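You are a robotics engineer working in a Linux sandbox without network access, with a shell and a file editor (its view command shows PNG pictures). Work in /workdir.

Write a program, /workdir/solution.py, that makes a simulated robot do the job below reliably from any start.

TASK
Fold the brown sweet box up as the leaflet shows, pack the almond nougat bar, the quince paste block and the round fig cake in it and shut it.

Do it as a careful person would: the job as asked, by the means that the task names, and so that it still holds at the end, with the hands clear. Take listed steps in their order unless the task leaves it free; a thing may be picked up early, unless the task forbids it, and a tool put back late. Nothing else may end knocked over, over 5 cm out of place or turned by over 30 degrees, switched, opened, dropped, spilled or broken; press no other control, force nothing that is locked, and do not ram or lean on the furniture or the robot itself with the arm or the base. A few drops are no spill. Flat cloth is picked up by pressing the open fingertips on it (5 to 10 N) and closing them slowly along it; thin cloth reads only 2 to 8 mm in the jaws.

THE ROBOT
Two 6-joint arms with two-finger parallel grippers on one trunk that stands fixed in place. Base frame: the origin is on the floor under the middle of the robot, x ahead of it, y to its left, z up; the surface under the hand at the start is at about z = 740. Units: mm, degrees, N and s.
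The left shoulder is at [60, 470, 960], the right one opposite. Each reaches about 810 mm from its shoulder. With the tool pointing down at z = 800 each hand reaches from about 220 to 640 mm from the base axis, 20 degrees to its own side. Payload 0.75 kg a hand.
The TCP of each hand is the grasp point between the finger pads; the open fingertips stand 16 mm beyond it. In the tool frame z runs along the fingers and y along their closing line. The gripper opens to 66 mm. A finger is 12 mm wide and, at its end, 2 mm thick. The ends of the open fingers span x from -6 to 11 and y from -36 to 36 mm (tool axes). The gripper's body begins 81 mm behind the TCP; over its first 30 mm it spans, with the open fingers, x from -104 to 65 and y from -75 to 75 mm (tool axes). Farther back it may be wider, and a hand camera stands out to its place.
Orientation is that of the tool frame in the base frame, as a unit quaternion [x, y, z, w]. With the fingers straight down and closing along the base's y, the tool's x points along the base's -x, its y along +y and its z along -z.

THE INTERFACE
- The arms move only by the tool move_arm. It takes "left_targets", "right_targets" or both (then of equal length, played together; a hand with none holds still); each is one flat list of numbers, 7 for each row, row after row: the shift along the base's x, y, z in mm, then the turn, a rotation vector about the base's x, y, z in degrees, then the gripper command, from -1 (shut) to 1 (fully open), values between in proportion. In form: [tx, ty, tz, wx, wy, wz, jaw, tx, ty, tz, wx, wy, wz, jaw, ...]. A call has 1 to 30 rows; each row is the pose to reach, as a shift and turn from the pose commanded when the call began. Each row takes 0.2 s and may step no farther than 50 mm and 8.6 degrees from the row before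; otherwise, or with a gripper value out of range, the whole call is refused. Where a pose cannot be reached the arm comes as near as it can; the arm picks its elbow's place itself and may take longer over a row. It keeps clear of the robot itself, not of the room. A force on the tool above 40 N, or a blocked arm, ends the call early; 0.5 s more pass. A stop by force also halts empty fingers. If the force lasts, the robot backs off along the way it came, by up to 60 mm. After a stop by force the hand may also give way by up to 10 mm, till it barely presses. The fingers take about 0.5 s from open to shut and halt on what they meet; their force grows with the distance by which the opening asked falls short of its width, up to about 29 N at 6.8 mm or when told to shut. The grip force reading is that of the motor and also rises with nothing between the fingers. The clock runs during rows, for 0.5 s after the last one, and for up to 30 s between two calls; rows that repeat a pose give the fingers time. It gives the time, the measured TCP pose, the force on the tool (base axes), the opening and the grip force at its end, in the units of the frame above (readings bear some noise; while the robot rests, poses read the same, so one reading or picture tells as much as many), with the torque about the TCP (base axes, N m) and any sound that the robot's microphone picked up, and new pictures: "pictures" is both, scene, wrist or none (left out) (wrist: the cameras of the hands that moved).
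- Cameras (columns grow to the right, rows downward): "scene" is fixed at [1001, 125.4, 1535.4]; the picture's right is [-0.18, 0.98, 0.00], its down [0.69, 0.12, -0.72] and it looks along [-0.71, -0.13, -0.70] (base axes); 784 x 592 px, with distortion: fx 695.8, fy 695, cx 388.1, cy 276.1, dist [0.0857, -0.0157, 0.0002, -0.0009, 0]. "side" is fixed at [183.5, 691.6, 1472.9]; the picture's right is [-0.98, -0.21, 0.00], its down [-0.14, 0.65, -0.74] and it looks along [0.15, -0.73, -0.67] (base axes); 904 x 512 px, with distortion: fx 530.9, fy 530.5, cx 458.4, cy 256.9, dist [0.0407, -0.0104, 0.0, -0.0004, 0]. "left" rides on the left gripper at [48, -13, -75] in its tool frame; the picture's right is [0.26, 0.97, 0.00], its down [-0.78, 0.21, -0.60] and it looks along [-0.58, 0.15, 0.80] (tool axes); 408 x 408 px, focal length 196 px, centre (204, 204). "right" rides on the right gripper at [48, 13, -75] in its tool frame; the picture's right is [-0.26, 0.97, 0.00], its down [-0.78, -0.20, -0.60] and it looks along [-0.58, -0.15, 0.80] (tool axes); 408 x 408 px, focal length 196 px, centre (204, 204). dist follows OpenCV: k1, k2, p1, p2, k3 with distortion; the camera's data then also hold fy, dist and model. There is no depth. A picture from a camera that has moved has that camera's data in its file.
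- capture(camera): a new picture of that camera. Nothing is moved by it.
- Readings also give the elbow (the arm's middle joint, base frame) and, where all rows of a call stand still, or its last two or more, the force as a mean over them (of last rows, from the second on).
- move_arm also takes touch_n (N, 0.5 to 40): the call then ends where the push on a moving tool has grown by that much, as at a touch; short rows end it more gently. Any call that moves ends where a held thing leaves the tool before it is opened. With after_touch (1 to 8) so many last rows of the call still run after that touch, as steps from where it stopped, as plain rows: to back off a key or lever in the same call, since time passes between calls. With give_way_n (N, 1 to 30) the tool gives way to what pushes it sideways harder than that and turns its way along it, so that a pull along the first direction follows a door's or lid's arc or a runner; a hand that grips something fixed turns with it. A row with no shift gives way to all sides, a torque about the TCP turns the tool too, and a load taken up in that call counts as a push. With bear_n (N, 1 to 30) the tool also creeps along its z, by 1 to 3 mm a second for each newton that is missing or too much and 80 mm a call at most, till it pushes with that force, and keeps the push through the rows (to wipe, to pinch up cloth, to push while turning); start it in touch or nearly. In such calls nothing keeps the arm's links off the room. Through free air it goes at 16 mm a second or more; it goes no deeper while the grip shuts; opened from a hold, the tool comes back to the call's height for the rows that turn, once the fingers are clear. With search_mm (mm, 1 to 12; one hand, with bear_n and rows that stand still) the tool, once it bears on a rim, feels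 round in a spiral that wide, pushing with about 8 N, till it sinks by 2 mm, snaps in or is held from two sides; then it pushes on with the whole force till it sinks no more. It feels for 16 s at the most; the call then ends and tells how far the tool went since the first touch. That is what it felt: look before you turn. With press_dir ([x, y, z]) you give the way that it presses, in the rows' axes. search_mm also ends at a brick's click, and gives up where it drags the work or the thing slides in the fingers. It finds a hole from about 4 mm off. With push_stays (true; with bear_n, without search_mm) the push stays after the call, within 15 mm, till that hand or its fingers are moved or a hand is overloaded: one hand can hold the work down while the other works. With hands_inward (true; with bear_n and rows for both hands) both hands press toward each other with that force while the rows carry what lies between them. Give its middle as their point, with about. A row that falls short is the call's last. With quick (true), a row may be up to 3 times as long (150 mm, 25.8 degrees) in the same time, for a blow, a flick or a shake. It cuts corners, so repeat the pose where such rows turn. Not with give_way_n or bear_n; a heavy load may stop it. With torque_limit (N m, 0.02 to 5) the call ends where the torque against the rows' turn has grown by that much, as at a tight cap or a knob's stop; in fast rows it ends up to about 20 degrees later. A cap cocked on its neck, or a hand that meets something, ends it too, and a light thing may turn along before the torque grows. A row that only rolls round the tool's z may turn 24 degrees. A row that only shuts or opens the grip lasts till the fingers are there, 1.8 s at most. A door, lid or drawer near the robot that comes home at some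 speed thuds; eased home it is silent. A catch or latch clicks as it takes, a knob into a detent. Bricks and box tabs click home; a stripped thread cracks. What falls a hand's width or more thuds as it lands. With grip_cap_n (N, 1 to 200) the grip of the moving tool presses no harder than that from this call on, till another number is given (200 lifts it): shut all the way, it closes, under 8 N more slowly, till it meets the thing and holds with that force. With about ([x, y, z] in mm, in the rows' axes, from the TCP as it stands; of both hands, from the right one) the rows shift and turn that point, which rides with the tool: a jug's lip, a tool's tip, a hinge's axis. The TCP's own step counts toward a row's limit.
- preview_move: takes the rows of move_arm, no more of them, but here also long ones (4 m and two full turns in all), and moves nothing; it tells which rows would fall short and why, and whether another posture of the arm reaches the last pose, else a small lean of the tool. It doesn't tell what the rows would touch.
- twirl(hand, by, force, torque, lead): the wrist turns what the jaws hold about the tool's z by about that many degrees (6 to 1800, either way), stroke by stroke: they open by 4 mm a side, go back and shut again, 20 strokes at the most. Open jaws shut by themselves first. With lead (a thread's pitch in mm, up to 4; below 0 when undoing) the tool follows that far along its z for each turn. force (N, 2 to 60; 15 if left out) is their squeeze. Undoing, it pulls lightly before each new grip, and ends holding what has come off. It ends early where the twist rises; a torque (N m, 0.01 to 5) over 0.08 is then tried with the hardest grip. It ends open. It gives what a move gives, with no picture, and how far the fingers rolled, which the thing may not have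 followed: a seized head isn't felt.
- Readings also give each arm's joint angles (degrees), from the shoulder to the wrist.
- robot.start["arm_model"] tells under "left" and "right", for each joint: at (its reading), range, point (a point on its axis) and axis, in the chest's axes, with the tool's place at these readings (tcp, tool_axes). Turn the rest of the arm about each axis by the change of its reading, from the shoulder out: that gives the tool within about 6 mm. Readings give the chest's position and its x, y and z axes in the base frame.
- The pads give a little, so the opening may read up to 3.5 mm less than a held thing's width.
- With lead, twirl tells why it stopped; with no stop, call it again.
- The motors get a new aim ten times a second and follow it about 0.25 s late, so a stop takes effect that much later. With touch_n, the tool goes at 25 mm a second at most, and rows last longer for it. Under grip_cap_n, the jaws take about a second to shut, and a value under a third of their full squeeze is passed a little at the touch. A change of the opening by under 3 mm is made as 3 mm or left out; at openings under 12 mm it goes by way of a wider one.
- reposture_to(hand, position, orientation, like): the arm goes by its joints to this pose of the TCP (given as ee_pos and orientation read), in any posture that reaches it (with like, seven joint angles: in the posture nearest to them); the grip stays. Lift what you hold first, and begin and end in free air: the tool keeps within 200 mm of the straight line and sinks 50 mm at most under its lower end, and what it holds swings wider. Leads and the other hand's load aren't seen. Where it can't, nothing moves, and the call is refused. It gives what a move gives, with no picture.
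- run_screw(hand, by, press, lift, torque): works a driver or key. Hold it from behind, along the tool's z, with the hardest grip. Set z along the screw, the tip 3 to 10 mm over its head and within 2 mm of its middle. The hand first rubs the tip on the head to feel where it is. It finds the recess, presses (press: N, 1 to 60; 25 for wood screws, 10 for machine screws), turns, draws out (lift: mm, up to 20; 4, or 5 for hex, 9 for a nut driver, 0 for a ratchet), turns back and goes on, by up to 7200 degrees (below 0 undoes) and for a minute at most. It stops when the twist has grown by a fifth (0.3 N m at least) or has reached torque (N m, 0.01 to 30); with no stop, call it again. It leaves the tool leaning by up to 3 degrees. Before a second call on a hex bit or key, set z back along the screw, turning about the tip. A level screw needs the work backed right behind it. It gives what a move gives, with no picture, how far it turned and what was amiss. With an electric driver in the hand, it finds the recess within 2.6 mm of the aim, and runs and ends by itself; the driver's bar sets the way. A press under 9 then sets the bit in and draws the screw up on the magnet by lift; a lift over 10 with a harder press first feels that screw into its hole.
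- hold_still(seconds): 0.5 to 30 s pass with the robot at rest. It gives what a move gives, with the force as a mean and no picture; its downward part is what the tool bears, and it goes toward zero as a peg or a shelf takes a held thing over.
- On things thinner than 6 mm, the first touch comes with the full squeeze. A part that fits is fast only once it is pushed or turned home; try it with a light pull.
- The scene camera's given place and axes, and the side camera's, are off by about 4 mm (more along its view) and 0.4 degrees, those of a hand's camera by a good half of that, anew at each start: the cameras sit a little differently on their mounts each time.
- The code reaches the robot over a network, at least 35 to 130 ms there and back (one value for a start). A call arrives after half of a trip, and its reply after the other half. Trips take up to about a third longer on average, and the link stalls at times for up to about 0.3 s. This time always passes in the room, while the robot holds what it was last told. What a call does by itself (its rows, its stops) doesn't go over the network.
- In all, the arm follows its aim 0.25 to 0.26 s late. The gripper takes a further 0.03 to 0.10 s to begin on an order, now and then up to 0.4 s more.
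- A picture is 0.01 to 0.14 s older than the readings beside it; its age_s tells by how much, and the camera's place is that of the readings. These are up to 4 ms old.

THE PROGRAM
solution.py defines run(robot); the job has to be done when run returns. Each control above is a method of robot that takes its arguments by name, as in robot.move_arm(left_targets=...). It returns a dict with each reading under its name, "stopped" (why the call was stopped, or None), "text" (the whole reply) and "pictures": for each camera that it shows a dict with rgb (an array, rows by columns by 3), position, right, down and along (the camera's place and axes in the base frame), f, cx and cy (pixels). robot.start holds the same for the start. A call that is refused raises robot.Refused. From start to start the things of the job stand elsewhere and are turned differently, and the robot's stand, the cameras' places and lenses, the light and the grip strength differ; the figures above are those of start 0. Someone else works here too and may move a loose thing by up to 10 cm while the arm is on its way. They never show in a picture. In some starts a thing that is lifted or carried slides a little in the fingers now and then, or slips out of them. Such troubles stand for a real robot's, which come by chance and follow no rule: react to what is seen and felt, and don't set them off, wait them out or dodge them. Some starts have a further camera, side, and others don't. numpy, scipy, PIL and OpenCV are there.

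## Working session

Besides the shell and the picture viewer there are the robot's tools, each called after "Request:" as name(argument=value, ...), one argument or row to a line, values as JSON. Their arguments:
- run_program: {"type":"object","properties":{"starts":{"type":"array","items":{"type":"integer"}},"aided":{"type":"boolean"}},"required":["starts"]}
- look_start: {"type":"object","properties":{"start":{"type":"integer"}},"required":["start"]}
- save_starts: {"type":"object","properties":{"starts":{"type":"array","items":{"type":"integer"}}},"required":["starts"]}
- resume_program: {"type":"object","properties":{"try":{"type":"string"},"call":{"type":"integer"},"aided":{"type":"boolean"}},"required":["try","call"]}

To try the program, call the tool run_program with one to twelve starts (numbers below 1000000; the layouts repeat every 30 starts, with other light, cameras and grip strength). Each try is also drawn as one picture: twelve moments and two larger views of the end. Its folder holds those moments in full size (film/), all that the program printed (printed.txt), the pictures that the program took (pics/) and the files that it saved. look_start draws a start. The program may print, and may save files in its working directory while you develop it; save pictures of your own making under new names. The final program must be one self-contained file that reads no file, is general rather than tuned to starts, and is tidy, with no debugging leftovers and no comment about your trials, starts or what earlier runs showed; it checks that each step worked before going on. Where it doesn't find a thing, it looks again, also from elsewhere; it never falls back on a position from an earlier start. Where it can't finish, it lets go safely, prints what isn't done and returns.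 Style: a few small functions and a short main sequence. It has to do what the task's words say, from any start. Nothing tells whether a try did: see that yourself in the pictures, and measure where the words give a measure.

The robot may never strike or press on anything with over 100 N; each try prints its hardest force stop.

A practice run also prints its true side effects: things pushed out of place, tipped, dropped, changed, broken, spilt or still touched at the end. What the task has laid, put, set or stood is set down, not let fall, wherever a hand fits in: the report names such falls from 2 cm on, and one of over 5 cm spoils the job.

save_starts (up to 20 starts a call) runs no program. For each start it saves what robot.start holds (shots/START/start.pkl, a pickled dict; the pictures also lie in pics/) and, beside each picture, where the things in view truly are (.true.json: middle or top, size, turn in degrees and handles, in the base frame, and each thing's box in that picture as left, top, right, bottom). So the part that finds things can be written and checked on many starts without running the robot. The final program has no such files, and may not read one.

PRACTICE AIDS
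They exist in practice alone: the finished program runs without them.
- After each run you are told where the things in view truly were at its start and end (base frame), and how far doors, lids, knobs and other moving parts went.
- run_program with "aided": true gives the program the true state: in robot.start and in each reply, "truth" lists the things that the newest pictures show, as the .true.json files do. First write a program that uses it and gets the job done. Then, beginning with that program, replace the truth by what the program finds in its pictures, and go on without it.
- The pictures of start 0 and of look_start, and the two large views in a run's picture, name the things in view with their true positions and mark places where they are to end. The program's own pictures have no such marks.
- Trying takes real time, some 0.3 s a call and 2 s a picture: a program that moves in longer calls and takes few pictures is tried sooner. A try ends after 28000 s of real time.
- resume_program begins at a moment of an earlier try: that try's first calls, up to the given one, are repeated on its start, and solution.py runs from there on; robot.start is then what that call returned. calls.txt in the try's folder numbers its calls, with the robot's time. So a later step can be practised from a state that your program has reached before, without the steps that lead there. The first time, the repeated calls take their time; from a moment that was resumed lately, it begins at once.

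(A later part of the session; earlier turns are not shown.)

```bash
cd /workdir && cat src/e_fold.py
```

```text
# ------------------------------------------------------------------ folding
# Steps are planned in the box frame with X away from the robot; for a blank that lies the other
# way round they are mirrored and the hands swap their parts.

SET = 0.55  # the share of a bend that a crease keeps
MIDWAY = 388, 5, 0  # the box's x, y and yaw where both hands reach all of it


def facing(along, closing):
    return tool(0 * X, along, np.asarray(closing, float))[:3, :3]


def tilted(toward, degrees):
    """The turn that leans an upright tool's wrist toward a level direction."""
    return rot(np.cross(Z, toward), degrees)


class Job:
    """The rig, with the hand at the front wall and the hand at the lid."""

    def __init__(self, rig, table):
        self.rig, self.world, self.table = rig, rig.world, table
        self.sense = 1 if self.world.box[0, 0] > 0 else -1
        self.lidder, self.fronter = (rig.arms[hand] for hand in HANDS[::self.sense])

    def name(self, kind, side):
        return kind + ("R" if side * self.sense > 0 else "L")

    def aim(self, point, R, gap, force=(0, 0, 0), on=TIP, box=None):
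        """The aim that puts the tool's point `on` at a point of the box."""
        frame = (self.world.box if box is None else box) @ np.diag([self.sense, 1, 1, 1])
        T = frame @ pose(R, np.asarray(point, float) - R @ on) @ np.diag([1, self.sense, 1, 1])
        return Aim(T, gap, frame[:3, :3] @ np.asarray(force, float))

    def resting(self, arm, x, y, tilt=28, z=1.5, force=0.0, box=None):
        """The aim of open fingertips on the card, with the wrist leaning toward its own end of the blank."""
        back = Y if arm is self.lidder else -Y
        if box is not None:
            back = rot(Z, -np.degrees(np.arcsin(max(box[1, 0], 0)))) @ back
        R = tilted(back, tilt) @ facing(-Z, np.cross(Z, back))
        return self.aim([x, y, z], R, 50, -force * Z, TIP - 5.5 * X, box)

    def other(self, arm):
        return self.lidder if arm is self.fronter else self.fronter

    def confirm(self, *arms, **folds):
        """Look with these hands, and make sure that the box has stayed and that these folds are within their bounds."""
        if self.rig.look(*arms, shift=3, folds=folds) > 15 and not folds:
            raise Failed("the box has moved")
        for fold, (low, high) in folds.items():
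            if not low <= self.world.angles[fold] <= high:
                raise Failed(f"the {fold} fold stands at {self.world.angles[fold]:.0f} degrees")

    def hold(self, arm, *spot):
        """Press the card on the table with one hand."""
        self.rig.travel({arm: self.resting(arm, *spot, z=70)})
        self.confirm(arm)
        self.rig.move({arm: [self.resting(arm, *spot, z=12)]})
        self.rig.move({arm: [self.resting(arm, *spot), self.resting(arm, *spot, force=25)]}, speed=6)
        self.confirm()

    def work(self, arm, aims, **options):
        """Take one hand through its aims while the other, which holds the card down, leans against its push."""
        holder = self.other(arm)
        held = [Aim(holder.aim.T, holder.aim.gap, [*(-0.6 * aim.force[:2]), holder.aim.force[2]]) for aim in aims]
        self.rig.move({arm: aims, holder: held}, **options)

    def slide(self, step, slip, spots):
        """Drag the blank, with the hands pressing on it at these spots and going farther by the share that they slip."""
        boxes = [nudged(self.world.box, step * share) for share in np.linspace(0, 1 + slip, 5)]
        paths = {}
        for arm, spot in spots.items():
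            aims = [self.resting(arm, *spot, box=box) for box in boxes]
            way = unit(apply(aims[-1].T, TIP) - apply(aims[0].T, TIP) + 1e-6)
            paths[arm] = [aims[0]] + [Aim(aim.T, aim.gap, 9 * (0.4 * way - Z)) for aim in aims] + [
                aims[-1], self.resting(arm, *spot, z=12, box=boxes[-1])]
        self.rig.travel({arm: self.resting(arm, *spot, z=12, box=boxes[0]) for arm, spot in spots.items()})
        self.rig.move(paths, speed=10)
        self.world.x[self.world.part["box"]] += step
        self.rig.look(*spots, shift=10)

    def place(self, x, y, yaw, front_spot=(0, -150), lid_spot=(0, 200, 20), slack=12):
        """Slide the blank till it lies at a place."""
        for tries in range(5):
            step = step_between(self.world.box, pose(rot(Z, 90 + (yaw - 90) * self.sense), [x, self.sense * y, 0])) * [1, 1, 0, 0, 0, 1]
            miss = np.linalg.norm(step * [1, 1, 0, 0, 0, 3])
            if miss < max(slack, 12 + 2 * tries):
                return
            self.slide(step, 0.15 + 5 * tries / miss, {self.fronter: front_spot, self.lidder: lid_spot})
        raise Failed("the blank does not slide")

    def pad(self, crease, out, beside, flip=1):
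        """The aims of a finger pad behind a panel of the bottom, for each angle and radius of its swing."""
        closing, hinge = flip * np.cross(beside, Z), np.cross(out, Z)
        corner = TIP + (closing @ out) * OPEN / 2 * Y + 6 * flip * X

        def at(angle, radius, push=0, lift=0, lean=13, roll=22, yaw=-3, above=0):
            R = rot(np.cross(beside, out), yaw) @ tilted(out, lean) @ tilted(beside, roll) @ facing(-Z, closing)
            panel = rot(hinge, angle)
            return self.aim(crease + panel @ (radius * out - CARD / 2 * Z) + above * Z, R, OPEN,
                            panel @ (lift * Z - push * out), corner)

        return at

    def swing(self, arm, fold, crease, out, width, beside, flip=1):
        """Get a finger pad under the edge of a flat panel.

        One corner of the fingertip lifts the edge by friction as the hand rolls about the other,
        which stays on the table. A twist then hands the edge over to the pad above that lower corner.
        """
        at, self.rig.in_work = self.pad(crease, out, beside, flip), [fold]
        self.rig.travel({arm: at(0, width + 9, 0, 0, 7, -3, 12, 12)})
        self.work(arm, [at(0, width + off, push, -press, 7, -3, 12, 0.6)
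                        for off, push, press in ((9, 0, 0), (8, 0, 4), (2, 5, 4), (1, 13, 4))]
                  + [at(0, width + 2, 13, -4, 7, 28, 12), at(0, width - 1, 13, -4, 13, 28, -6)], speed=4)
        if self.world.angles[fold] < 15:
            self.feel_edge(arm)
        return at

    def arc(self, at, width, angles, grip, lean=13, roll=22, press=3):
        """The aims of a swing in which the fingertip creeps from the panel's edge to the radius `grip`."""
        return [at(angle, np.interp(angle, [10, 90], [width, grip]), np.interp(angle, [30, 60, 100], [9, 5, 0]),
                   np.interp(angle, [120, 154], [3, press]), np.interp(angle, [40, 85], [13, lean]),
                   np.interp(angle, [30, 80], [22, roll]), above=np.interp(angle, [30, 70], [-5, 0])) for angle in angles]

    def feel_edge(self, arm):
        """A finger that has lost the edge runs on ahead of its aim, for nothing takes its push."""
        ahead = (apply(arm.true, TIP) - apply(arm.aim.T, TIP)) @ unit(arm.aim.force * [1, 1, 0])
        if ahead > 7:
            raise Failed("the finger slipped off the edge")

    def crease(self, arm, fold, crease, out, width, beside, bend, flip=1, lean=13, roll=22, press=3):
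        """Bend a flat panel well past upright and hold it there, so that it springs back to upright."""
        at = self.swing(arm, fold, np.array(crease, float), out, width, beside, flip)
        self.work(arm, self.arc(at, width, np.linspace(12, 60, 5), width - 8, lean, roll), speed=6)
        self.work(arm, self.arc(at, width, np.linspace(75, bend, 7), width - 8, lean, roll, press), speed=8)
        self.rig.wait(5)
        self.rig.snap("bent", arm.hand)
        self.work(arm, [at(angle, width - 7, 0, 0, lean, roll) for angle in np.linspace(bend - 15, bend * 0.45, 5)], speed=12)
        self.world.expect(**{fold: (SET * bend, 6)})
        self.rig.go(arm, pose(p=60 * Z) @ arm.aim.T)
        self.confirm(arm, **{fold: (SET * bend - 12, 115)})

    def side_wall(self, side):
        if side > 0:
            outward = np.clip(340 - apply(self.world.box, 205 * Y)[0], 0, 90)
            self.place(max(355, self.table.edge(-70 * self.sense) + 75), -115, 0, lid_spot=(outward, 205, 15))
        else:
            self.place(max(420, self.table.edge(-80 * self.sense) + 165), 0, 10)
        self.hold(self.lidder, -40 * side, 45)
        self.world.expect(**{self.name(ear, side): (-21, 4) for ear in ("earF", "earB")})
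        self.crease(self.fronter, self.name("side", side), [91.5 * side, -55, 0], side * X, 53, -Y, 154, press=18)

    def ear(self, arm, fold, side, end):
        """Take an ear loosely between the fingers and turn it round its crease, well past square."""
        start, bend = max(self.world.angles[fold], -12), 157 if end > 0 else 142

        def at(angle, gap, above=0):
            turn, out = rot(Z, side * end * angle), np.interp(angle, [100, 140], [0, end > 0])
            return self.aim([side * 91.5, end * 93, 20 + 14 * out + above] + turn @ ((42 + 8 * out) * end * Y),
                            turn @ rot(Z, -90 * side * end) @ DOWN, gap)

        self.rig.travel({arm: at(start, 56)})
        self.work(arm, [at(start, 7)], rest=2)
        self.work(arm, [at(angle, 7) for angle in np.linspace(start + 15, bend, 9)])
        self.rig.wait(3)
        self.work(arm, [at(bend - 25, 10), at(85, 20), at(80, 40), at(80, 40, 65)])
        self.world.expect(**{fold: (SET * bend, 6)})

    def ears(self, end):
        arm, kind = (self.lidder, "earB") if end > 0 else (self.fronter, "earF")
        folds = {self.name(kind, side): side for side in (1, -1)}
        self.place(*MIDWAY, slack=18 if end > 0 else 12)
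        self.rig.park(arm)
        self.hold(self.other(arm), *((0, -150, 15) if end > 0 else (0, 125, 20)))
        self.rig.in_work = list(folds)
        for fold, side in folds.items():
            if self.world.angles[fold] < 55:
                self.ear(arm, fold, side, end)
        self.confirm(arm, **dict.fromkeys(folds, (55, 110)))

    def front_wall(self):
        self.place(*MIDWAY, (0, 20, 8), slack=24)
        self.hold(self.lidder, 5, 140, 22)
        at = self.swing(self.fronter, "front", -96.5 * Y, -Y, 112, X, -1)
        self.work(self.fronter, self.arc(at, 112, np.linspace(6, 104, 13), 92), speed=8)
        self.rig.wait(2)
        self.work(self.fronter, [at(70, 100), at(50, 104), at(35, 125), at(45, 150)], speed=12)
        self.world.expect(front=(47, 8), top=(2, 3), inner=(1, 3))
        self.confirm(self.fronter, front=(35, 75))

    def straighten(self, side):
        at = self.pad(np.array([91.5 * side, -55, 0]), side * X, -Y)
        self.rig.travel({self.fronter: at(60, 50, lean=9)}, 100)
        self.work(self.fronter, [at(75, 44, lean=9), at(94, 44, 0, 1.5), at(70, 46, lean=9)], speed=6)

    def astride(self, y, z, lean, gap, push=(0, 0)):
        """The aim of the front hand with its fingers either side of the front wall, and the inner fingertip at a place."""
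        return self.aim([0, y, z], tilted(-Y, lean) @ DOWN, gap, (0, *push), TIP + gap / 2 * Y)

    def roll_in(self):
        """One finger rolls the inner wall over and down while the other backs the front wall; then they pinch both."""
        arm, at = self.fronter, self.astride
        if self.world.angles["inner"] < 20:
            way = [at(-205, 62, 35, 54), at(-150, 75, 35, 54), at(-120, 92, 35, 54), at(-99, 98, 35, 54, (3, 0)),
                   at(-78, 96, 35, 54, (3, -1)), at(-61, 86, 35, 54, (2, -2))]
        else:
            way = [self.poke(arm, [0, y, z], 55, OPEN) for y, z in ((-175, 30), (-126, 30), (-99, 40))]
        self.rig.travel({arm: way[0]}, 125)
        self.rig.look(arm)
        self.work(arm, way[1:], speed=6)
        self.world.expect(front=(50, 8), top=(45, 8), inner=(55, 8))
        self.work(arm, [at(-53, 72, 32, 55, (1, -3)), at(-52, 55, 25, 52, (0, -4)), at(-54, 38, 17, 47, (0, -4)),
                        at(-60, 24, 8, 40, (0, -4)), at(-68, 14, -3, 35, (0, -4)), at(-73, 11, -14, 37, (-3, -3)),
                        at(-73, 13, -14, 37, (-4, 0))], speed=4)
        for push in (9, 13, 16):
            self.work(arm, [at(-77, 13, -14, 26, (-push, 0)), at(-83, 14, -14, 18, (-push, 0)), at(-88, 15, -14, 17, (-push, 0)).shut(),
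                            at(-88, 16, -10, 15, (-push / 2, 0)).shut(), at(-88, 17, 0, 10).shut()], speed=1, rest=1)
            self.rig.snap("pinch", arm.hand)
            if arm.width < 10.5:
                return
            self.work(arm, [at(-73, 13, -14, 37, (-4, 0))], speed=4, rest=2)
        raise Failed("the tabs are stuck on the bottom")

    def seat_tabs(self):
        """Stroke the loosely held inner wall down; if its tabs don't click, the other hand presses on its top as well."""
        H, F = self.lidder, self.fronter

        def stroke(z, press, roll=20):
            return self.aim([0, -93, z], tilted(X, roll) @ DOWN, 0, -press * Z)

        def rim(y, z, press=0):
            return self.aim([-70, y, z], rot(Z, 40) @ tilted(Y, 35) @ DOWN, 0, -press * Z)

        self.work(F, [F.aim], rest=4, grip_cap_n=7)
        self.work(F, [stroke(18, 0), stroke(9, 10), stroke(10, 3)], speed=2)
        self.rig.snap("down", F.hand)
        for y in (-92, -88, -97, -90):
            if self.rig.clicks < 2:
                self.rig.travel({H: rim(y, 68)})
                self.rig.move({H: [rim(y, 57), rim(y, 55, 22)]}, speed=4)
                self.rig.move({H: [H.aim] * 2, F: [stroke(9, 8, 32), stroke(10, 3)]}, speed=1, rest=6)
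                self.rig.snap("top", F.hand)
                self.rig.move({H: [rim(y, 57), rim(y, 68)]}, speed=8)
        if self.rig.clicks < 2:
            self.hold(H, 5, 140, 22)
            raise Failed("the tabs did not click")
        self.work(F, [Aim(F.aim.T, 40)], rest=3, grip_cap_n=200)
        self.rig.park()

    def inner_wall(self):
        if not self.lidder.aim.force.any():
            self.place(*MIDWAY, (0, 20, 8), slack=24)
            self.hold(self.lidder, 5, 140, 22)
        for side in (1, -1):
            self.straighten(side)
        self.roll_in()
        self.seat_tabs()
        self.world.expect(top=(85, 0.5), inner=(94, 0.5), **dict.fromkeys(("front", "earFL", "earFR", "sideL", "sideR"), (90, 0.5)))

    def back_wall(self):
        """Scoop the lid up between the fingers, draw the back wall upright by it, and lay it down again."""
        arm, hinge = self.lidder, 96.5 * Y

        def at(angle, radius, lean, gap, pull=0, finger=1):
            return self.aim(hinge + rot(X, angle) @ [0, radius, -finger * CARD / 2], tilted(Y, lean) @ DOWN, gap,
                            rot(X, angle) @ (pull * Y), TIP + finger * gap / 2 * Y)

        self.place(*MIDWAY, (0, -20, 20), slack=26)
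        self.rig.park(arm)
        self.hold(self.fronter, 0, 20, 25)
        pad = self.swing(arm, "back", hinge, Y, 280, X, -1)
        self.work(arm, [pad(0, 277, 9, -2, 32, 16), pad(0, 270, 4, -1, 48, 4), at(2, 250, 50, OPEN)], speed=4)
        self.work(arm, [at(18, 240, 50, OPEN), at(30, 222, 50, 36), at(32, 205, 50, 16)], speed=16)
        self.work(arm, [at(32, 205, 50, 0)], rest=6, grip_cap_n=11)
        self.work(arm, [at(angle, 216, 94 - angle, 0, 9) for angle in np.linspace(40, 100, 7)], speed=11, batch=1)
        self.rig.snap("back", "scene")
        self.work(arm, [at(99, 216, -5, 14)], rest=3, grip_cap_n=200)
        self.work(arm, [at(angle, 216, 90 - angle, 14) for angle in np.linspace(85, 40, 5)], speed=16)
        self.work(arm, [at(angle, 228, lean, OPEN, finger=-1) for angle, lean in ((35, 45), (20, 20), (0.5, -3))], speed=16)
        self.rig.travel({arm: self.resting(arm, 0, 380, 10, z=110)})
        self.world.expect(back=(1, 1), lid=(3, 2), flap=(2, 4))

    def hold_lid(self, side):
        if side > 0:
            self.place(max(360, self.table.edge(0) + 65), -140, 0, (0, -20, 20), (0, 250, 10))
        else:
            self.place(max(400, self.table.edge(70 * self.sense) + 112), -235, -10, (0, 170), (0, 330, 20))
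        self.rig.travel({self.lidder: self.resting(self.lidder, 0, 380, 10, z=110)})
        self.hold(self.fronter, -20 * side, 187)

    def wing(self, side):
        self.hold_lid(side)
        self.crease(self.lidder, self.name("wing", side), [87 * side, 280, 0], side * X, 44.5, Y,
                    *((168, -1, 25, 22) if side > 0 else (164, -1, 22, 18)))

    def flap(self):
        if not self.fronter.aim.force.any():
            self.hold_lid(-1)
        self.crease(self.lidder, "flap", [0, 332.5, 0], Y, 44, -X, 122, 1, 32, 8)

    def poke(self, arm, point, lean, gap=0, force=(0, 0, 0), finger=1):
        """The aim of a hand that leans toward its own end of the box, with its lower fingertip at a point."""
        back = Y if arm is self.lidder else -Y
        return self.aim(point, tilted(back, lean) @ DOWN, gap, force, TIP + finger * gap / 2 * back)

    def fence(self, y, z, tilt=40, force=(0, 0, 0)):
        """The aim of the front hand with both fingertips side by side at a place on the box's middle line."""
        return self.aim([0, y, z], tilted(-Y, tilt) @ facing(-Z, X), OPEN, force, TIP + 5.5 * X)

    def lift_lid(self):
        arm = self.lidder

        def at(angle, radius, lean, push=0):
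            return self.poke(arm, 96.5 * Y + rot(X, angle) @ (radius * Y), lean, 0, -push * Y)

        self.rig.in_work = ["back", "lid"]
        self.rig.travel({arm: at(18, 280, 44), self.fronter: self.fence(-130, 90)})
        self.confirm(arm, self.fronter)
        self.rig.travel({arm: at(3, 280, 44), self.fronter: self.fence(-120, 42)})
        self.rig.move({arm: [at(1.5, 256, 44), at(0.3, 246, 45)], self.fronter: [self.fence(-108, 42), self.fence(-98.5, 42)]}, speed=5)
        self.rig.move({arm: [at(0.2, 233, 45, 2)]}, speed=4)
        self.rig.move({arm: [at(4, 230, 54, 2), at(9, 223, 63, 1), at(14, 210, 70)]}, speed=5)
        self.rig.move({arm: [at(20, 195, 70), at(36, 185, 70), at(54, 172, 70)]}, speed=12)
        self.rig.move({arm: [self.poke(arm, outside("lid", 57, back=back, lid=lid), 66, gap, finger=-1) for back, lid, gap in (
            (44, 18, 0), (50, 20, OPEN), (63, 25, OPEN), (76, 31, OPEN), (86, 36, OPEN))]}, speed=6)
        self.world.expect(back=(90, 1), lid=(24, 5))
        self.confirm(back=(65, 112))
        self.world.expect(back=(90, 1))

    def shut(self):
        H, F = self.lidder, self.fronter

        def roll(opening, clamp=0, gap=OPEN):
            return self.poke(H, [0, 98.5, 40], opening + 11.5, gap, -clamp * Y)

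        def on_flap(opening, flap, off=0):
            return self.fence(*outside("flap", 24, off, back=90, lid=88 - opening, flap=flap)[1:], 50, (flap - 60) / 18 * Y)

        self.lift_lid()
        fence = self.fence(-98.5, 42, force=4 * Y)
        self.rig.move({H: [roll(a, 4) for a in np.linspace(52, 24, 8)] + [roll(24)], F: [fence] * 8 + [Aim(fence.T, OPEN)]})
        self.rig.snap("24", F.hand)
        self.rig.move({F: [self.fence(-130, 70), self.fence(-125, 115, 50), on_flap(24, 60, 10)]}, speed=12)
        self.rig.move({F: [on_flap(24, a) for a in np.linspace(65, 106, 5)]}, speed=3)
        self.rig.snap("flap", F.hand)
        steps = np.linspace(22, 9, 7)
        self.rig.move({F: [on_flap(a, 106) for a in steps], H: [roll(a) for a in steps]}, speed=4)
        self.rig.snap("in", F.hand)
        self.rig.move({F: [self.fence(-108, 70, 45), self.fence(-108, 115, 25), self.fence(-72, 110, 15)]}, speed=10)
        self.rig.move({F: [self.fence(-72, 58, 15), self.fence(-72, 57, 15, -5 * Z)], H: [roll(3)] * 2}, speed=4)
        self.rig.wait(3)
        self.rig.snap("pressed", F.hand)
        self.rig.move({F: [self.fence(-72, 66, 15), self.fence(-87, 66, 0), self.fence(-87, 55, 0), self.fence(-87, 54, 0, -18 * Z)]}, speed=4)
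        self.rig.wait(4)
        self.rig.snap("top", F.hand)
        self.rig.move({H: [self.poke(H, [0, 112, 60], 20, OPEN)]}, speed=5)
        self.rig.travel({H: self.poke(H, [0, 150, 115], 45, OPEN), F: self.fence(-90, 115, 30)}, 110)
        self.world.expect(back=(89, 1), lid=(90, 2), flap=(87, 1), top=(90, 1), inner=(90, 1))
        self.confirm(H, F, lid=(84, 100), flap=(55, 130))
        self.rig.park()
        self.rig.snap("end", *self.rig.fixed)
```

```bash
cd /workdir && cat src/d_motion.py; cat dev/s.sh; cat dev/t_in.py
```

```text
# ------------------------------------------------------------------ moving

TIP = np.array([2.5, 0, 16.0])  # the middle of the fingertips in the tool frame
OPEN = 66.0
DOWN = np.diag([-1.0, 1, -1])
GIVE = np.array([0.5, 0.216, 0.252, 0.73, 0.7, 2.0])  # degrees that each joint yields per N m
SAG = np.array([0, 0.16, 0.185, 0.55, 0.42, 0])  # degrees per N m of the arm's own weight
DRAG = np.array([[0.3, 0.2, 0.28, 0.15, 0.13, 0.3], [0, 0.075, 0.065, 0, 0, 0]])  # friction: flat, by weight
CALIBRATION = [(340, 150, 900, 25, 10, 20), (380, 110, 840, 15, -15, 100), (300, 130, 830, 35, 15, 60), (340, 90, 850, 30, -10, 0)]
VIEWPOINTS = [(340, 150, 1040, 30), (380, 400, 1020, 0), (400, 330, 1000, -90), (400, 260, 1000, 90)]


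class Failed(Exception):
    """A step that cannot be finished."""


def tool(tip, along, closing, finger=0.0):
    """The tool pose with its fingers along `along`, and the fingertip at tool y = finger on `tip`."""
    z = unit(along)
    y = unit(closing - (closing @ z) * z)
    R = np.array([np.cross(y, z), y, z]).T
    return pose(R, np.asarray(tip, float) - R @ (TIP + finger * Y))


class Aim:
    """A true tool pose with its finger gap and the force that the fingertips are to exert."""

    def __init__(self, T, gap, force=(0, 0, 0)):
        self.T, self.gap, self.force = T, gap, np.asarray(force, float)

    def shut(self):
        return Aim(self.T, 0, self.force)

    def toward(self, other, share):
        return Aim(nudged(self.T, step_between(self.T, other.T) * share),
                   self.gap + (other.gap - self.gap) * share, self.force + (other.force - self.force) * share)

    def rows_to(self, other, speed):
        shift, turn = np.linalg.norm(step_between(self.T @ pose(p=TIP), other.T @ pose(p=TIP)).reshape(2, 3), axis=1)
        return max(shift / speed, turn / 6) + np.linalg.norm(other.force - self.force) / 6


def raised(T, height):
    """A tool pose lifted so that the fingertips are at least so high over the table."""
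    return pose(p=max(TABLE + height - apply(T, TIP)[2], 0) * Z) @ T


class Arm:
    """One arm: its readings, its standing order, and where it truly is."""

    def __init__(self, hand, world, start):
        self.hand, self.world, self.chain = hand, world, world.chains[hand]
        self.side = np.sign(self.chain.points[0][1])
        self.home = pose(DOWN, [340, self.side * 380, 930])
        self.update(start)
        self.restart(self.q)

    def update(self, reply):
        hand = self.hand
        self.read = pose(Rotation.from_quat(reply[hand + "_orientation"]).as_matrix(), reply[hand + "_ee_pos"])
        self.q = np.array(reply[hand + "_joint angles"])[Chain.JOINTS]
        self.width, self.force = reply[hand + "_grip_width"], np.array(reply[hand + "_ft_force"])

    def restart(self, order):
        """Plan afresh from where the hand is, with these joint angles as the standing order."""
        self.order, self.aim = order, Aim(self.true, self.width)
        self.planned, self.strained, self.heading = self.q, self.q, np.zeros(6)

    @property
    def true(self):
        return self.world.correction(self.hand, self.q) @ self.read

    def solve(self, T, q):
        """The joint readings near q at which the tool truly is at T, or None if out of reach."""
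        error = self.world[self.hand + " joints"]
        q = self.chain.ik(inv(self.world.foot(self.hand)) @ T, q + error)
        return q - error if q is not None and self.chain.margin(q - error) > 0.3 else None

    def posture(self, T):
        """The joint readings, with the elbow up and the wrist unflipped, that put the tool at T, or None."""
        x, y, _ = T[:3, 3] - self.chain.points[0]
        for roll in (0, 120, -120):
            q = self.solve(T, np.array([np.degrees(np.arctan2(y, x)) * self.chain.axes[0, 2], 30, 90, 0, 60, roll]))
            if q is not None and q[4] > 0:
                return q
        return None

    def at(self, q):
        return self.world.foot(self.hand) @ self.chain.fk(q + self.world[self.hand + " joints"])

    def order_for(self, aim):
        """The joint angles to order so that the soft joints end up at the aim and exert its force."""
        q = self.solve(aim.T, self.planned)
        if q is None:
            raise Failed(f"the {self.hand} hand cannot reach {aim.T[:3, 3].round()}")
        weight, push = self.chain.weight(q), self.chain.torques(q, TIP, aim.force)
        strained = q + 0.2 * GIVE * push
        self.heading = np.clip(self.heading + (strained - self.strained) / 0.1, -1, 1)
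        self.planned, self.strained = q, strained
        q = q - SAG * weight + GIVE * push + (DRAG[0] + DRAG[1] * np.abs(weight - push)) * self.heading
        return np.clip(q, *(self.chain.limits + [0.2, -0.2]).T)

    def stride(self, q, then):
        """How many rows a step between two orders fills."""
        shift, turn = np.linalg.norm(step_between(self.chain.fk(q), self.chain.fk(then)).reshape(2, 3), axis=1)
        return max(shift / 45, turn / 7.5, np.abs(then - q).max() / 12)


class Rig:
    """The robot with what it knows of its world."""

    def __init__(self, robot):
        self.robot = robot
        self.world = World({hand: Chain(robot.start, hand) for hand in HANDS})
        self.arms = {hand: Arm(hand, self.world, robot.start) for hand in HANDS}
        self.fixed = [name for name in robot.start["pictures"] if name not in HANDS]
        self.clicks, self.in_work = 0, []  # the clicks heard so far, and the folds that are being bent

    def move(self, paths, speed=25, rest=0, batch=30, **options):
        """Take arms through their aims in step, at most `speed` mm a row and `batch` rows a call."""
        rows = {arm: [(arm.order, arm.aim.gap)] for arm in paths}
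        for aims in zip(*paths.values()):
            count = 1 + int(max(arm.aim.rows_to(aim, speed) for arm, aim in zip(paths, aims)))
            for share in np.arange(1, count + 1) / count:
                steps = {arm: arm.aim.toward(aim, share) for arm, aim in zip(paths, aims)}
                spans = {arm: (rows[arm][-1][0], arm.order_for(step)) for arm, step in steps.items()}
                parts = 1 + int(max(arm.stride(*span) for arm, span in spans.items()))
                for arm, span in spans.items():
                    rows[arm] += [(q, steps[arm].gap) for q in np.linspace(*span, parts + 1)[1:]]
            for arm, aim in zip(paths, aims):
                arm.aim = aim
        rows = {arm: r[1:] + r[-1:] * rest for arm, r in rows.items()}
        for first in range(0, max(map(len, rows.values())), batch):
            self.send({arm: r[first:first + batch] for arm, r in rows.items()}, **options)

    def send(self, rows, **options):
        targets = {arm.hand + "_targets": [float(v) for q, gap in r for v in (
            *step_between(arm.chain.fk(arm.order), arm.chain.fk(q)), np.clip(2 * gap / OPEN - 1, -1, 1))]
            for arm, r in rows.items()}
        reply = self.note(self.robot.move_arm(**targets, **options))
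        trouble = reply["stopped"] or ("out of reach" in reply["text"] and "a pose was out of reach")
        for arm, r in rows.items():
            arm.order = r[-1][0]
            if trouble:
                arm.restart(arm.q - SAG * arm.chain.weight(arm.q))
                arm.aim.gap = min(r[0][1], arm.width)
        if trouble:
            raise Failed(trouble)

    def note(self, reply):
        for arm in self.arms.values():
            arm.update(reply)
        self.clicks += reply["text"].count("click")
        return reply

    def go(self, arm, T, gap=None, force=(0, 0, 0), **options):
        self.move({arm: [Aim(T, arm.aim.gap if gap is None else gap, force)]}, **options)

    def travel(self, goals, height=85):
        """Stop pushing, then go up, across by the joints, and down to the goals."""
        paths = {}
        for arm, goal in goals.items():
            here, gap = arm.aim.T, arm.aim.gap
            ends = arm.solve(raised(here, height), arm.planned), arm.posture(raised(goal.T, height))
            if any(q is None for q in ends):
                raise Failed(f"the {arm.hand} hand has no way to {goal.T[:3, 3].round()}")
            paths[arm] = [Aim(here, gap)] + [Aim(raised(arm.at(q), height), g) for q, g in zip(
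                np.linspace(*ends, 4), np.linspace(gap, goal.gap, 4))] + [goal]
        self.move(paths)

    def park(self, *arms):
        self.travel({arm: Aim(arm.home, OPEN) for arm in arms or self.arms.values()}, 110)

    def withdraw(self):
        """Let go, rise clear, and go home by the joints, after which the standing orders are known for sure."""
        for arm in sorted(self.arms.values(), key=lambda arm: -arm.true[2, 3]):
            arm.restart(arm.order)
            for T in (arm.true, raised(arm.true, 150)):
                with suppress(Failed, self.robot.Refused):
                    self.go(arm, T, min(arm.width + 15, OPEN), rest=2, grip_cap_n=200)
        for arm in self.arms.values():
            q = arm.chain.ik(arm.home, arm.posture(arm.home))
            with suppress(self.robot.Refused):
                self.note(self.robot.reposture_to(hand=arm.hand, position=arm.home[:3, 3].tolist(),
                                                  orientation=[0, 1, 0, 0], like=np.insert(q, 2, 0).tolist()))
                arm.restart(q)

    def wait(self, seconds):
        self.note(self.robot.hold_still(seconds=seconds))

    def view(self, name):
        picture = self.robot.capture(camera=name)["pictures"][name]
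        return View(name, picture, self.arms[name].q if name in HANDS else None)

    def views(self, *arms):
        return [self.view(name) for name in self.fixed + [arm.hand for arm in arms]]

    def perch(self, viewpoint=VIEWPOINTS[0]):
        """Take both hands high over their halves of the table; gives them."""
        arms, (x, y, z, turn) = self.arms.values(), viewpoint
        self.travel({arm: Aim(pose(rot(Z, arm.side * turn) @ DOWN, [x, arm.side * y, z]), OPEN) for arm in arms}, 110)
        return arms

    def look(self, *arms, shift=2.0, folds=()):
        """Find the box and these folds again with the fixed cameras and those of these hands; gives how far it has moved."""
        views, corners = self.views(*arms), outlines(self.world.frames)[0]
        self.world.locate_box(views, 150, 30)
        self.world.loosen(shift, shift / 3)
        self.world.observe(views)
        self.world.gauge(views, folds)
        return np.linalg.norm(outlines(self.world.frames)[0] - corners, axis=1).max()

    def find_blank(self):
        """Find the flat blank, then look at it from several poses of each hand to learn that arm's errors."""
        self.withdraw()
        self.world.x[self.world.part["box"]] = 450, 0, TABLE + CARD / 2, 0, 0, 0
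        fixed = self.views()
        if not any(self.world.locate_box(fixed + self.views(*self.perch(viewpoint)), 400, 180) > 0.5 for viewpoint in VIEWPOINTS):
            raise Failed("the blank is not to be seen")
        self.park()
        self.world.observe(self.views())
        for arm in self.arms.values():
            for x, y, z, tilt, nod, turn in CALIBRATION:
                R = rot(X, -arm.side * tilt) @ rot(Y, nod) @ rot(Z, -arm.side * turn) @ DOWN
                self.go(arm, pose(R, [x, arm.side * y, z]), speed=35, rest=1)
                self.look(arm, shift=0)
            self.park(arm)


#!/bin/bash
# usage: s.sh run step [from] [count] [width] [grep -v pattern]
awk "/STEP $2 /,/STEP $(($2+1)) /" /workdir/runs/$1/log.txt | grep -vE "${6:-XXXX}" | sed "s/'//g; s/\.0,/,/g; s/ t=[0-9.]* w=[0-9]*\]/]/; s/  */ /g; s/\[ /[/g; s/ \]/]/g" | tail -n +${3:-1} | head -${4:-30} | cut -c1-${5:-190}
import sys,re,glob,ast
for d in sorted(glob.glob('/workdir/runs/'+sys.argv[1])):
    L=open(d+'/log.txt').read().split('\n'); on=False; out=[]
    for i,l in enumerate(L):
        if 'STEP 10' in l: on=True
        if 'STEP 11' in l: on=False
        if on and ('SNAP down' in l or 'SNAP top' in l):
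            D=ast.literal_eval(l[l.index('{'):]); out.append(l.split()[4][0]+':'+'/'.join(f"{D.get(k,-1):.0f}" for k in('front','top','inner'))+(' s'+'/'.join(f"{D.get(k,-1):.1f}" for k in('sideL','sideR')) if 'down' in l else ''))
            if len([o for o in out if o!='CLICK'])==1:
                W=[x for x in L[i-10:i] if 'tip' in x][::2]
                first=' '.join(re.sub(r' +',' ',re.search(r'miss \[(.*?)\]',x)[1]).strip().replace(' ',',')+' |' for x in W)
                e=[x for x in L[:i] if 'LOOK' in x][-1]; e=re.search(r'err (\[.*?\])',e); e=e and e[1]
        if on and 'heard' in l: out.append('CLICK')
    if out: print(d[-11:],' '.join(out[:7]),'  ',first,e)
```

```bash
cd /workdir && python dev/t_in.py '058_*' 2>&1 | cut -c1-260 | tail -50
```

```text
58_start111 CLICK d:90/80/100 s89.9/91.3    -1.4,0.2,-1.5 | -1.3,0.2,-1.6 | -1.3,0.4,-1.5 | -1.3,0.4,-1.5 | -1.4,0.4,-1.5 | [0.4 4.2 0.1]
058_start23 d:90/66/114 s91.3/91.4 CLICK d:90/79/101 s91.4/91.4    -1.4,3.4,0.6 | -1.4,3.3,0.6 | -1.4,3.4,0.6 | -1.4,3.4,0.6 | -1.4,3.4,0.6 | [-2.3 -0.8 -0.3]
058_start25 d:90/70/110 s89.9/91.3 d:90/78/102 s91.0/91.3 CLICK d:90/83/98 s90.9/91.4    1.8,0.3,1.4 | 1.7,0.3,1.4 | 1.9,0.7,1.4 | 1.9,0.7,1.4 | 2.,0.8,1.4 | [ 0.2 -2.4 -0.2]
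058_start34 CLICK d:90/80/100 s90.0/91.3    -0.4,1.7,-0.9 | -0.5,1.8,-0.9 | -0.6,1.9,-0.9 | -0.6,1.9,-0.9 | -0.6,1.9,-0.9 | [-1.9  4.5  0.2]
058_start39 d:90/80/101 s91.4/89.9 CLICK d:90/85/96 s91.4/90.2    -0.5,1.,0.8 | -0.4,0.9,0.8 | -0.4,1.,0.8 | -0.4,1.,0.8 | -0.4,1.,0.8 | [-0.1 -0.8  0. ]
058_start52 CLICK d:90/81/100 s90.0/91.3    0.7,1.3,-0.5 | 0.6,1.2,-0.5 | 0.6,1.4,-0.5 | 0.6,1.4,-0.5 | 0.6,1.3,-0.5 | [-1.  -0.3 -0.4]
058_start53 CLICK d:90/81/100 s89.9/91.3    0.8,2.1,-0.9 | 0.7,2.,-0.9 | 0.9,2.3,-0.9 | 0.9,2.3,-0.9 | 0.8,2.1,-0.9 | [-0.5 -0.5 -0.1]
/058_start9 CLICK d:90/80/100 s91.3/89.9    -1.7,1.,1.6 | -1.6,0.8,1.7 | -1.7,1.,1.7 | -1.7,1.,1.7 | -1.7,1.,1.6 | [ 1.5 -0.1 -0.2]
```

```bash
cd /workdir && grep -n "def seat_tabs" -A28 /tmp/src_c9a/e_fold.py | tail -20; for s in 23 25 39; do echo == $s; bash dev/s.sh 058_start$s 10 1 200 210 | grep -n -B7 -A7 "SNAP down" | head -17; done
```

```text
233-        for y in (-93, -98, -88):
234-            if self.rig.clicks < 2 or y == -93:
235-                self.rig.travel({self.lidder: rim(y, 68)})
236-                self.rig.move({self.lidder: [rim(y, 57), rim(y, 55, 22)]}, speed=4, rest=12)
237-                self.rig.snap("top", self.fronter.hand, self.lidder.hand)
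238-                self.rig.move({self.lidder: [rim(y, 57), rim(y, 68)]}, speed=8)
239-        self.work(self.fronter, [Aim(self.fronter.aim.T, 40)], rest=3, grip_cap_n=200)
240-        self.rig.park()
241-        if self.rig.clicks < 2:
242-            raise Failed("the tabs did not click")
243-
244-    def inner_wall(self):
245-        if not self.lidder.aim.force.any():
246-            self.place(*MIDWAY, (0, 20, 8), slack=24)
247-            self.hold(self.lidder, 5, 140, 22)
248-        for side in (1, -1):
249-            self.straighten(side)
250-        self.roll_in()
251-        self.seat_tabs()
252-        self.world.expect(**dict.fromkeys(("front", "top", "inner", "earFL", "earFR", "sideL", "sideR"), (90, 0.5)))
== 23
14-[198] r 18 tip [1.4 -94.8 17.] miss [1.4 -1.8 0.] w 8.3 21.7 F [3.6 2.9 -1.5] q5 59 
15-[198] l 18 tip [3.6 137.3 4.2] miss [-1.4 3.4 0.6] w 48.6 0.1 F [-3.4 3. 29.2] q5 32
16-[199] SNAP pinch [399, 7, 741.0] 2.0 0 {inner: 117.4, front: 90.4, top: 62.3, earFR: 89.9, earFL: 89.9, earBR: 84.2, earBL: 84.7, sideR: 91.4, sideL: 91.3}
17-[200] r 5 tip [1.4 -94.8 17.] miss [1.4 -1.8 0.] w 8.6 7.7 F [2.4 2. -1.9] q5 59 
18-[200] l 5 tip [3.6 137.3 4.2] miss [-1.4 3.4 0.6] w 48.6 0.2 F [-2.9 3.1 29.] q5 32
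19-[201] r 13 tip [2.4 -94.6 10.] miss [2.4 -1.6 0.] w 9.0 5.5 F [-1.4 -2.3 -1.1] q5 65 
20-[201] l 13 tip [3.6 137.3 4.1] miss [-1.4 3.4 0.6] w 48.6 0.1 F [-2.9 4.4 29.5] q5 32
21:[202] SNAP down [399, 7, 742.0] 2.0 0 {front: 90.2, inner: 113.9, top: 66, earFR: 89.7, earFL: 89.7, earBR: 84.2, earBL: 84.7, sideR: 91.4, sideL: 91.3}
22-[203] l 22 tip [-74.8 -90.2 63.5] miss [-4.8 1.8 -4.5] w 0.0 17.1 F [-1.5 1.6 1.3] q5 27 
23-[204] l 8 tip [-73.7 -91.3 57.4] miss [-3.7 0.7 2.4] w 0.0 17.3 F [-2.7 4.9 25.5] q5 26 [heard: click, click]
24-[204] Failed While rolling in the inner wall: the right hand cannot reach [409. -87. 763.].
25-[205] SNAP failed [399, 6, 742.0] 2.0 0 {front: 89.6, inner: 99.3, top: 81.1, earFL: 89.6, earFR: 89.6, sideL: 91.3, sideR: 91.4, earBL: 84.7, earBR: 84.2, back: -0.7}
26-[206] l 4 tip [-70.7 -93.6 62.2] miss [2.9 -2.4 4.8] w 14.4 0.0 F [2. -1.5 2.7] q5 26 
27-[207] l 6 tip [-72.8 -93.4 150.2] miss [0.9 -2.1 1.7] w 29.5 0.1 F [-0.8 1. -2.8] q5 29 
28-[208] r 3 tip [2.3 -93. 11.1] miss [0.6 -0.2 0.2] w 24.1 0.0 F [2.5 1.6 -1.9] q5 84 
--
52-[232] r 18 tip [4.5 -94.3 16.2] miss [4.5 -1.3 -0.8] w 8.6 21.1 F [4.6 5.8 -3.3] q5 59 
== 25
14-[220] r 18 tip [0.9 -93.8 20.5] miss [0.9 -0.8 3.5] w 8.3 19.8 F [0.7 0.6 4.] q5 58 
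15-[220] l 18 tip [7.4 135.1 5.] miss [1.9 0.7 1.4] w 48.9 0.2 F [0.9 0.4 23.1] q5 33
16-[221] SNAP pinch [395, 8, 741.0] 2.0 0 {inner: 113.8, front: 90.2, top: 66.1, earFR: 89.7, earFL: 89.7, earBR: 84.5, earBL: 84.3, sideR: 91.3, sideL: 89.9}
17-[222] r 5 tip [0.9 -93.7 20.5] miss [0.9 -0.7 3.5] w 8.3 19.4 F [1.7 1. 2.6] q5 58 
18-[222] l 5 tip [7.4 135.1 5.] miss [1.9 0.7 1.4] w 48.9 0.1 F [1.1 0.9 22.7] q5 33
19-[223] r 13 tip [-0.4 -93.7 19.7] miss [-0.4 -0.7 9.7] w 8.4 20.7 F [-8.6 -7.1 9.6] q5 65 
20-[223] l 13 tip [7.5 135.2 5.] miss [2. 0.8 1.4] w 48.9 0.4 F [0.3 -0.3 23.4] q5 33
21:[224] SNAP down [395, 8, 741.0] 2.0 0 {inner: 110.4, front: 90.3, top: 69.7, earFR: 89.8, earFL: 89.8, earBR: 84.5, earBL: 84.3, sideR: 91.3, sideL: 89.9}
22-[225] l 22 tip [-74.4 -91.2 65.3] miss [-4.4 0.8 -2.7] w 0.0 24.3 F [-0.4 1.2 0.5] q5 29 
23-[226] l 8 tip [-74. -91.9 58.6] miss [-4. 0.1 3.6] w 0.0 23.4 F [0.4 1.3 23.2] q5 27 
24-[226] Failed While rolling in the inner wall: the right hand cannot reach [408. -87. 763.].
25-[227] SNAP failed [398, 11, 742.0] 3.0 0 {inner: 108.4, front: 89.9, top: 71.7, earFL: 89.6, earFR: 89.6, sideL: 89.9, sideR: 91.3, earBL: 84.3, earBR: 84.5}
26-[228] l 4 tip [-70.9 -93.7 62.5] miss [3.1 -1.8 3.9] w 14.3 0.0 F [1.6 -3.9 1.5] q5 27 
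27-[229] l 6 tip [-71.8 -89.8 147.8] miss [2.2 2.1 -0.8] w 29.7 0.1 F [0. -0.1 -3.2] q5 30 
28-[230] r 3 tip [2.4 -89.4 19.3] miss [0.2 0.4 -0.] w 23.7 0.0 F [-1.8 -1.8 0.6] q5 84 
--
52-[254] r 18 tip [5.4 -94.5 16.9] miss [5.4 -1.5 -0.1] w 8.3 26.4 F [6.5 7. -4.] q5 59 
== 39
14-[219] l 18 tip [-1.6 -94. 22.4] miss [-1.6 -1. 5.4] w 8.4 20.7 F [0.8 -1.4 2.] q5 59 
15-[219] r 18 tip [-5.2 136.1 4.4] miss [-0.4 1. 0.8] w 48.4 0.1 F [0.6 -1.3 24.4] q5 32
16-[220] SNAP pinch [399, -3, 741.0] 177.0 0 {inner: 110, front: 90, top: 70.1, earFL: 89.6, earFR: 89.6, earBL: 84.6, earBR: 84.3, sideL: 91.4, sideR: 89.9}
17-[221] l 5 tip [-1.6 -94. 22.4] miss [-1.6 -1. 5.4] w 8.7 7.6 F [0.6 -0.7 -0.3] q5 59 
18-[221] r 5 tip [-5.2 136.1 4.4] miss [-0.4 1. 0.8] w 48.4 0.0 F [1.2 -1.4 25.] q5 32
19-[222] l 13 tip [-2. -93.7 9.5] miss [-2. -0.7 -0.5] w 9.0 6.2 F [2.2 -2.6 -0.6] q5 66 
20-[222] r 13 tip [-5.2 136.1 4.4] miss [-0.4 1. 0.8] w 48.4 0.0 F [-0.8 -1.3 24.] q5 32
21:[223] SNAP down [399, -3, 741.0] 177.0 0 {front: 89.7, inner: 100.6, top: 79.8, earFL: 89.6, earFR: 89.6, earBL: 84.6, earBR: 84.3, sideL: 91.4, sideR: 89.9}
22-[224] r 22 tip [73.5 -91.5 66.3] miss [3.5 0.5 -1.7] w 0.0 10.6 F [-0.2 -0.6 0.4] q5 29 
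23-[225] r 8 tip [72.3 -92.1 56.9] miss [2.3 -0.1 1.9] w 0.0 10.5 F [0.9 -0.7 23.1] q5 28 [heard: click, click]
24-[225] Failed While rolling in the inner wall: the left hand cannot reach [414. 89. 763.].
25-[226] SNAP failed [399, -3, 742.0] 177.0 0 {front: 89.8, inner: 96, top: 84.5, earFR: 89.6, earFL: 89.6, sideR: 89.9, sideL: 91.4, earBR: 84.3, earBL: 84.6}
26-[227] r 4 tip [70. -93.5 61.9] miss [-2.3 -1.4 4.9] w 14.5 0.1 F [0.6 -0.6 0.7] q5 28 
27-[228] r 6 tip [72.3 -93.7 148.7] miss [0.1 -1.6 0.2] w 29.6 0.0 F [-1.1 -0.2 -2.] q5 31 
28-[229] l 3 tip [-2.5 -91.9 9.8] miss [-0.8 -0.1 0.3] w 24.1 0.1 F [-3.9 3.9 1.7] q5 85 
--
52-[253] l 18 tip [-4.5 -93.4 17.7] miss [-4.5 -0.4 0.7] w 8.4 21.2 F [6.2 -7.2 -2.9] q5 59 
```

```bash
cd /workdir && bash dev/s.sh 058_start25 10 1 300 170 | grep -B7 -A3 "SNAP down" | grep -E "\] r |SNAP|heard" | tail -14; echo; for d in runs/05[1-8]_*; do awk '/STEP 10 /,/STEP 11 /' $d/log.txt | grep -B3 -A2 "SNAP pinch" | grep -oE " w +[0-9]\.[0-9] +[0-9.]+" | tr -s ' ' | tr '\n' ';' | sed "s|^|$(basename $d) |"; echo; done | awk 'NF>1' | cut -c1-110
```

```text
[223] r 13 tip [-0.4 -93.7 19.7] miss [-0.4 -0.7 9.7] w 8.4 20.7 F [-8.6 -7.1 9.6] q5 65 
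[224] SNAP down [395, 8, 741.0] 2.0 0 {inner: 110.4, front: 90.3, top: 69.7, earFR: 89.8, earFL: 89.8, earBR: 84.5, earBL: 84.3, sideR: 91.3, sideL: 89.9}
[254] r 18 tip [5.4 -94.5 16.9] miss [5.4 -1.5 -0.1] w 8.3 26.4 F [6.5 7. -4.] q5 59 
[255] SNAP pinch [396, 11, 743.0] 2.0 1 {inner: 110.8, front: 90, top: 69.3, back: 0.8, earFR: 89.6, earFL: 89.6, earBR: 84.5, earBL: 84.3, sideR: 91.3, sideL: 91.1}
[256] r 5 tip [5.2 -94.5 18.1] miss [5.2 -1.5 1.1] w 9.0 8.5 F [7.9 6.5 -2.4] q5 59 
[257] r 13 tip [2.8 -95. 12.5] miss [2.8 -2. 2.5] w 9.0 5.8 F [0.2 -0.6 -0.2] q5 66 
[258] SNAP down [396, 11, 742.0] 2.0 0 {front: 89.7, inner: 102.3, top: 78, earFR: 89.6, earFL: 89.6, earBR: 84.5, earBL: 84.3, sideR: 91.3, sideL: 91.0}
[260] l 8 tip [-71.5 -93.1 57.7] miss [-1.5 -1.1 2.7] w 0.0 25.1 F [0.7 -0.8 25.5] q5 27 [heard: click, click]
[288] r 18 tip [4.3 -94.2 16.7] miss [4.3 -1.2 -0.3] w 8.3 33.2 F [6.8 6. -3.7] q5 59 
[289] SNAP pinch [396, 12, 743.0] 1.0 1 {inner: 97.5, front: 89.6, top: 83, back: 0.8, earFR: 89.6, earFL: 89.6, earBR: 84.4, earBL: 84.3, sideR: 91.4, sideL: 90.9}
[290] r 5 tip [4.3 -93.9 17.6] miss [4.3 -0.9 0.6] w 9.0 8.5 F [5.6 6.2 -3.2] q5 59 
[291] r 13 tip [1.9 -94.6 11.2] miss [1.9 -1.6 1.2] w 9.1 6.0 F [-0.9 -0.6 0.9] q5 65 
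[292] SNAP down [396, 12, 741.0] 1.0 0 {front: 89.6, inner: 97.5, top: 82.9, earFR: 89.6, earFL: 89.6, earBR: 84.4, earBL: 84.3, sideR: 91.4, sideL: 90.9}
[293] r 4 tip [3.2 -93.2 12.2] miss [3.2 -0.2 2.2] w 40.0 0.1 F [0.6 1.5 -1.9] q5 84 

054_start15  w 8.1 29.1; w 8.9 7.7;
055_start24  w 8.5 19.5; w 9.0 7.6;
056_start14  w 8.4 21.1; w 8.9 8.8;
056_start15  w 8.1 26.9; w 8.9 7.8;
056_start23  w 8.3 21.5; w 8.6 7.1;
056_start25  w 8.3 21.5; w 8.3 20.7; w 8.5 22.1; w 8.5 22.1;
056_start5  w 8.3 20.3; w 9.0 7.2;
056_start50  w 8.1 30.3; w 8.7 8.8;
056_start54  w 8.4 20.5; w 8.8 9.1;
056_start81  w 8.4 20.7; w 8.8 7.5;
057_start111  w 8.5 19.9;
057_start34  w 8.1 27.6;
057_start38  w 8.0 33.3; w 8.6 23.7;
057_start39  w 8.4 21.9; w 8.7 16.7;
057_start47  w 8.1 30.1; w 8.4 22.6;
057_start49  w 7.9 33.1;
057_start52  w 8.5 16.9; w 8.2 21.6; w 0.0 17.1;
057_start53  w 8.2 27.4; w 8.2 28.7; w 8.6 20.9;
057_start55  w 8.7 15.3;
057_start80  w 8.2 33.4; w 8.2 27.5;
058_start111  w 8.1 31.1; w 8.6 8.8;
058_start23  w 8.3 21.7; w 8.6 7.7; w 8.6 21.1; w 9.0 7.5;
058_start25  w 8.3 19.8; w 8.3 19.4; w 8.3 26.4; w 9.0 8.5; w 8.3 33.2; w 9.0 8.5;
058_start34  w 8.4 27.0; w 8.7 9.1;
058_start39  w 8.4 20.7; w 8.7 7.6; w 8.4 21.2; w 9.0 7.9;
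058_start52  w 8.5 17.4; w 8.8 7.1;
058_start53  w 8.2 27.2; w 8.8 7.2;
058_start9  w 8.1 28.4; w 8.7 7.8;
```

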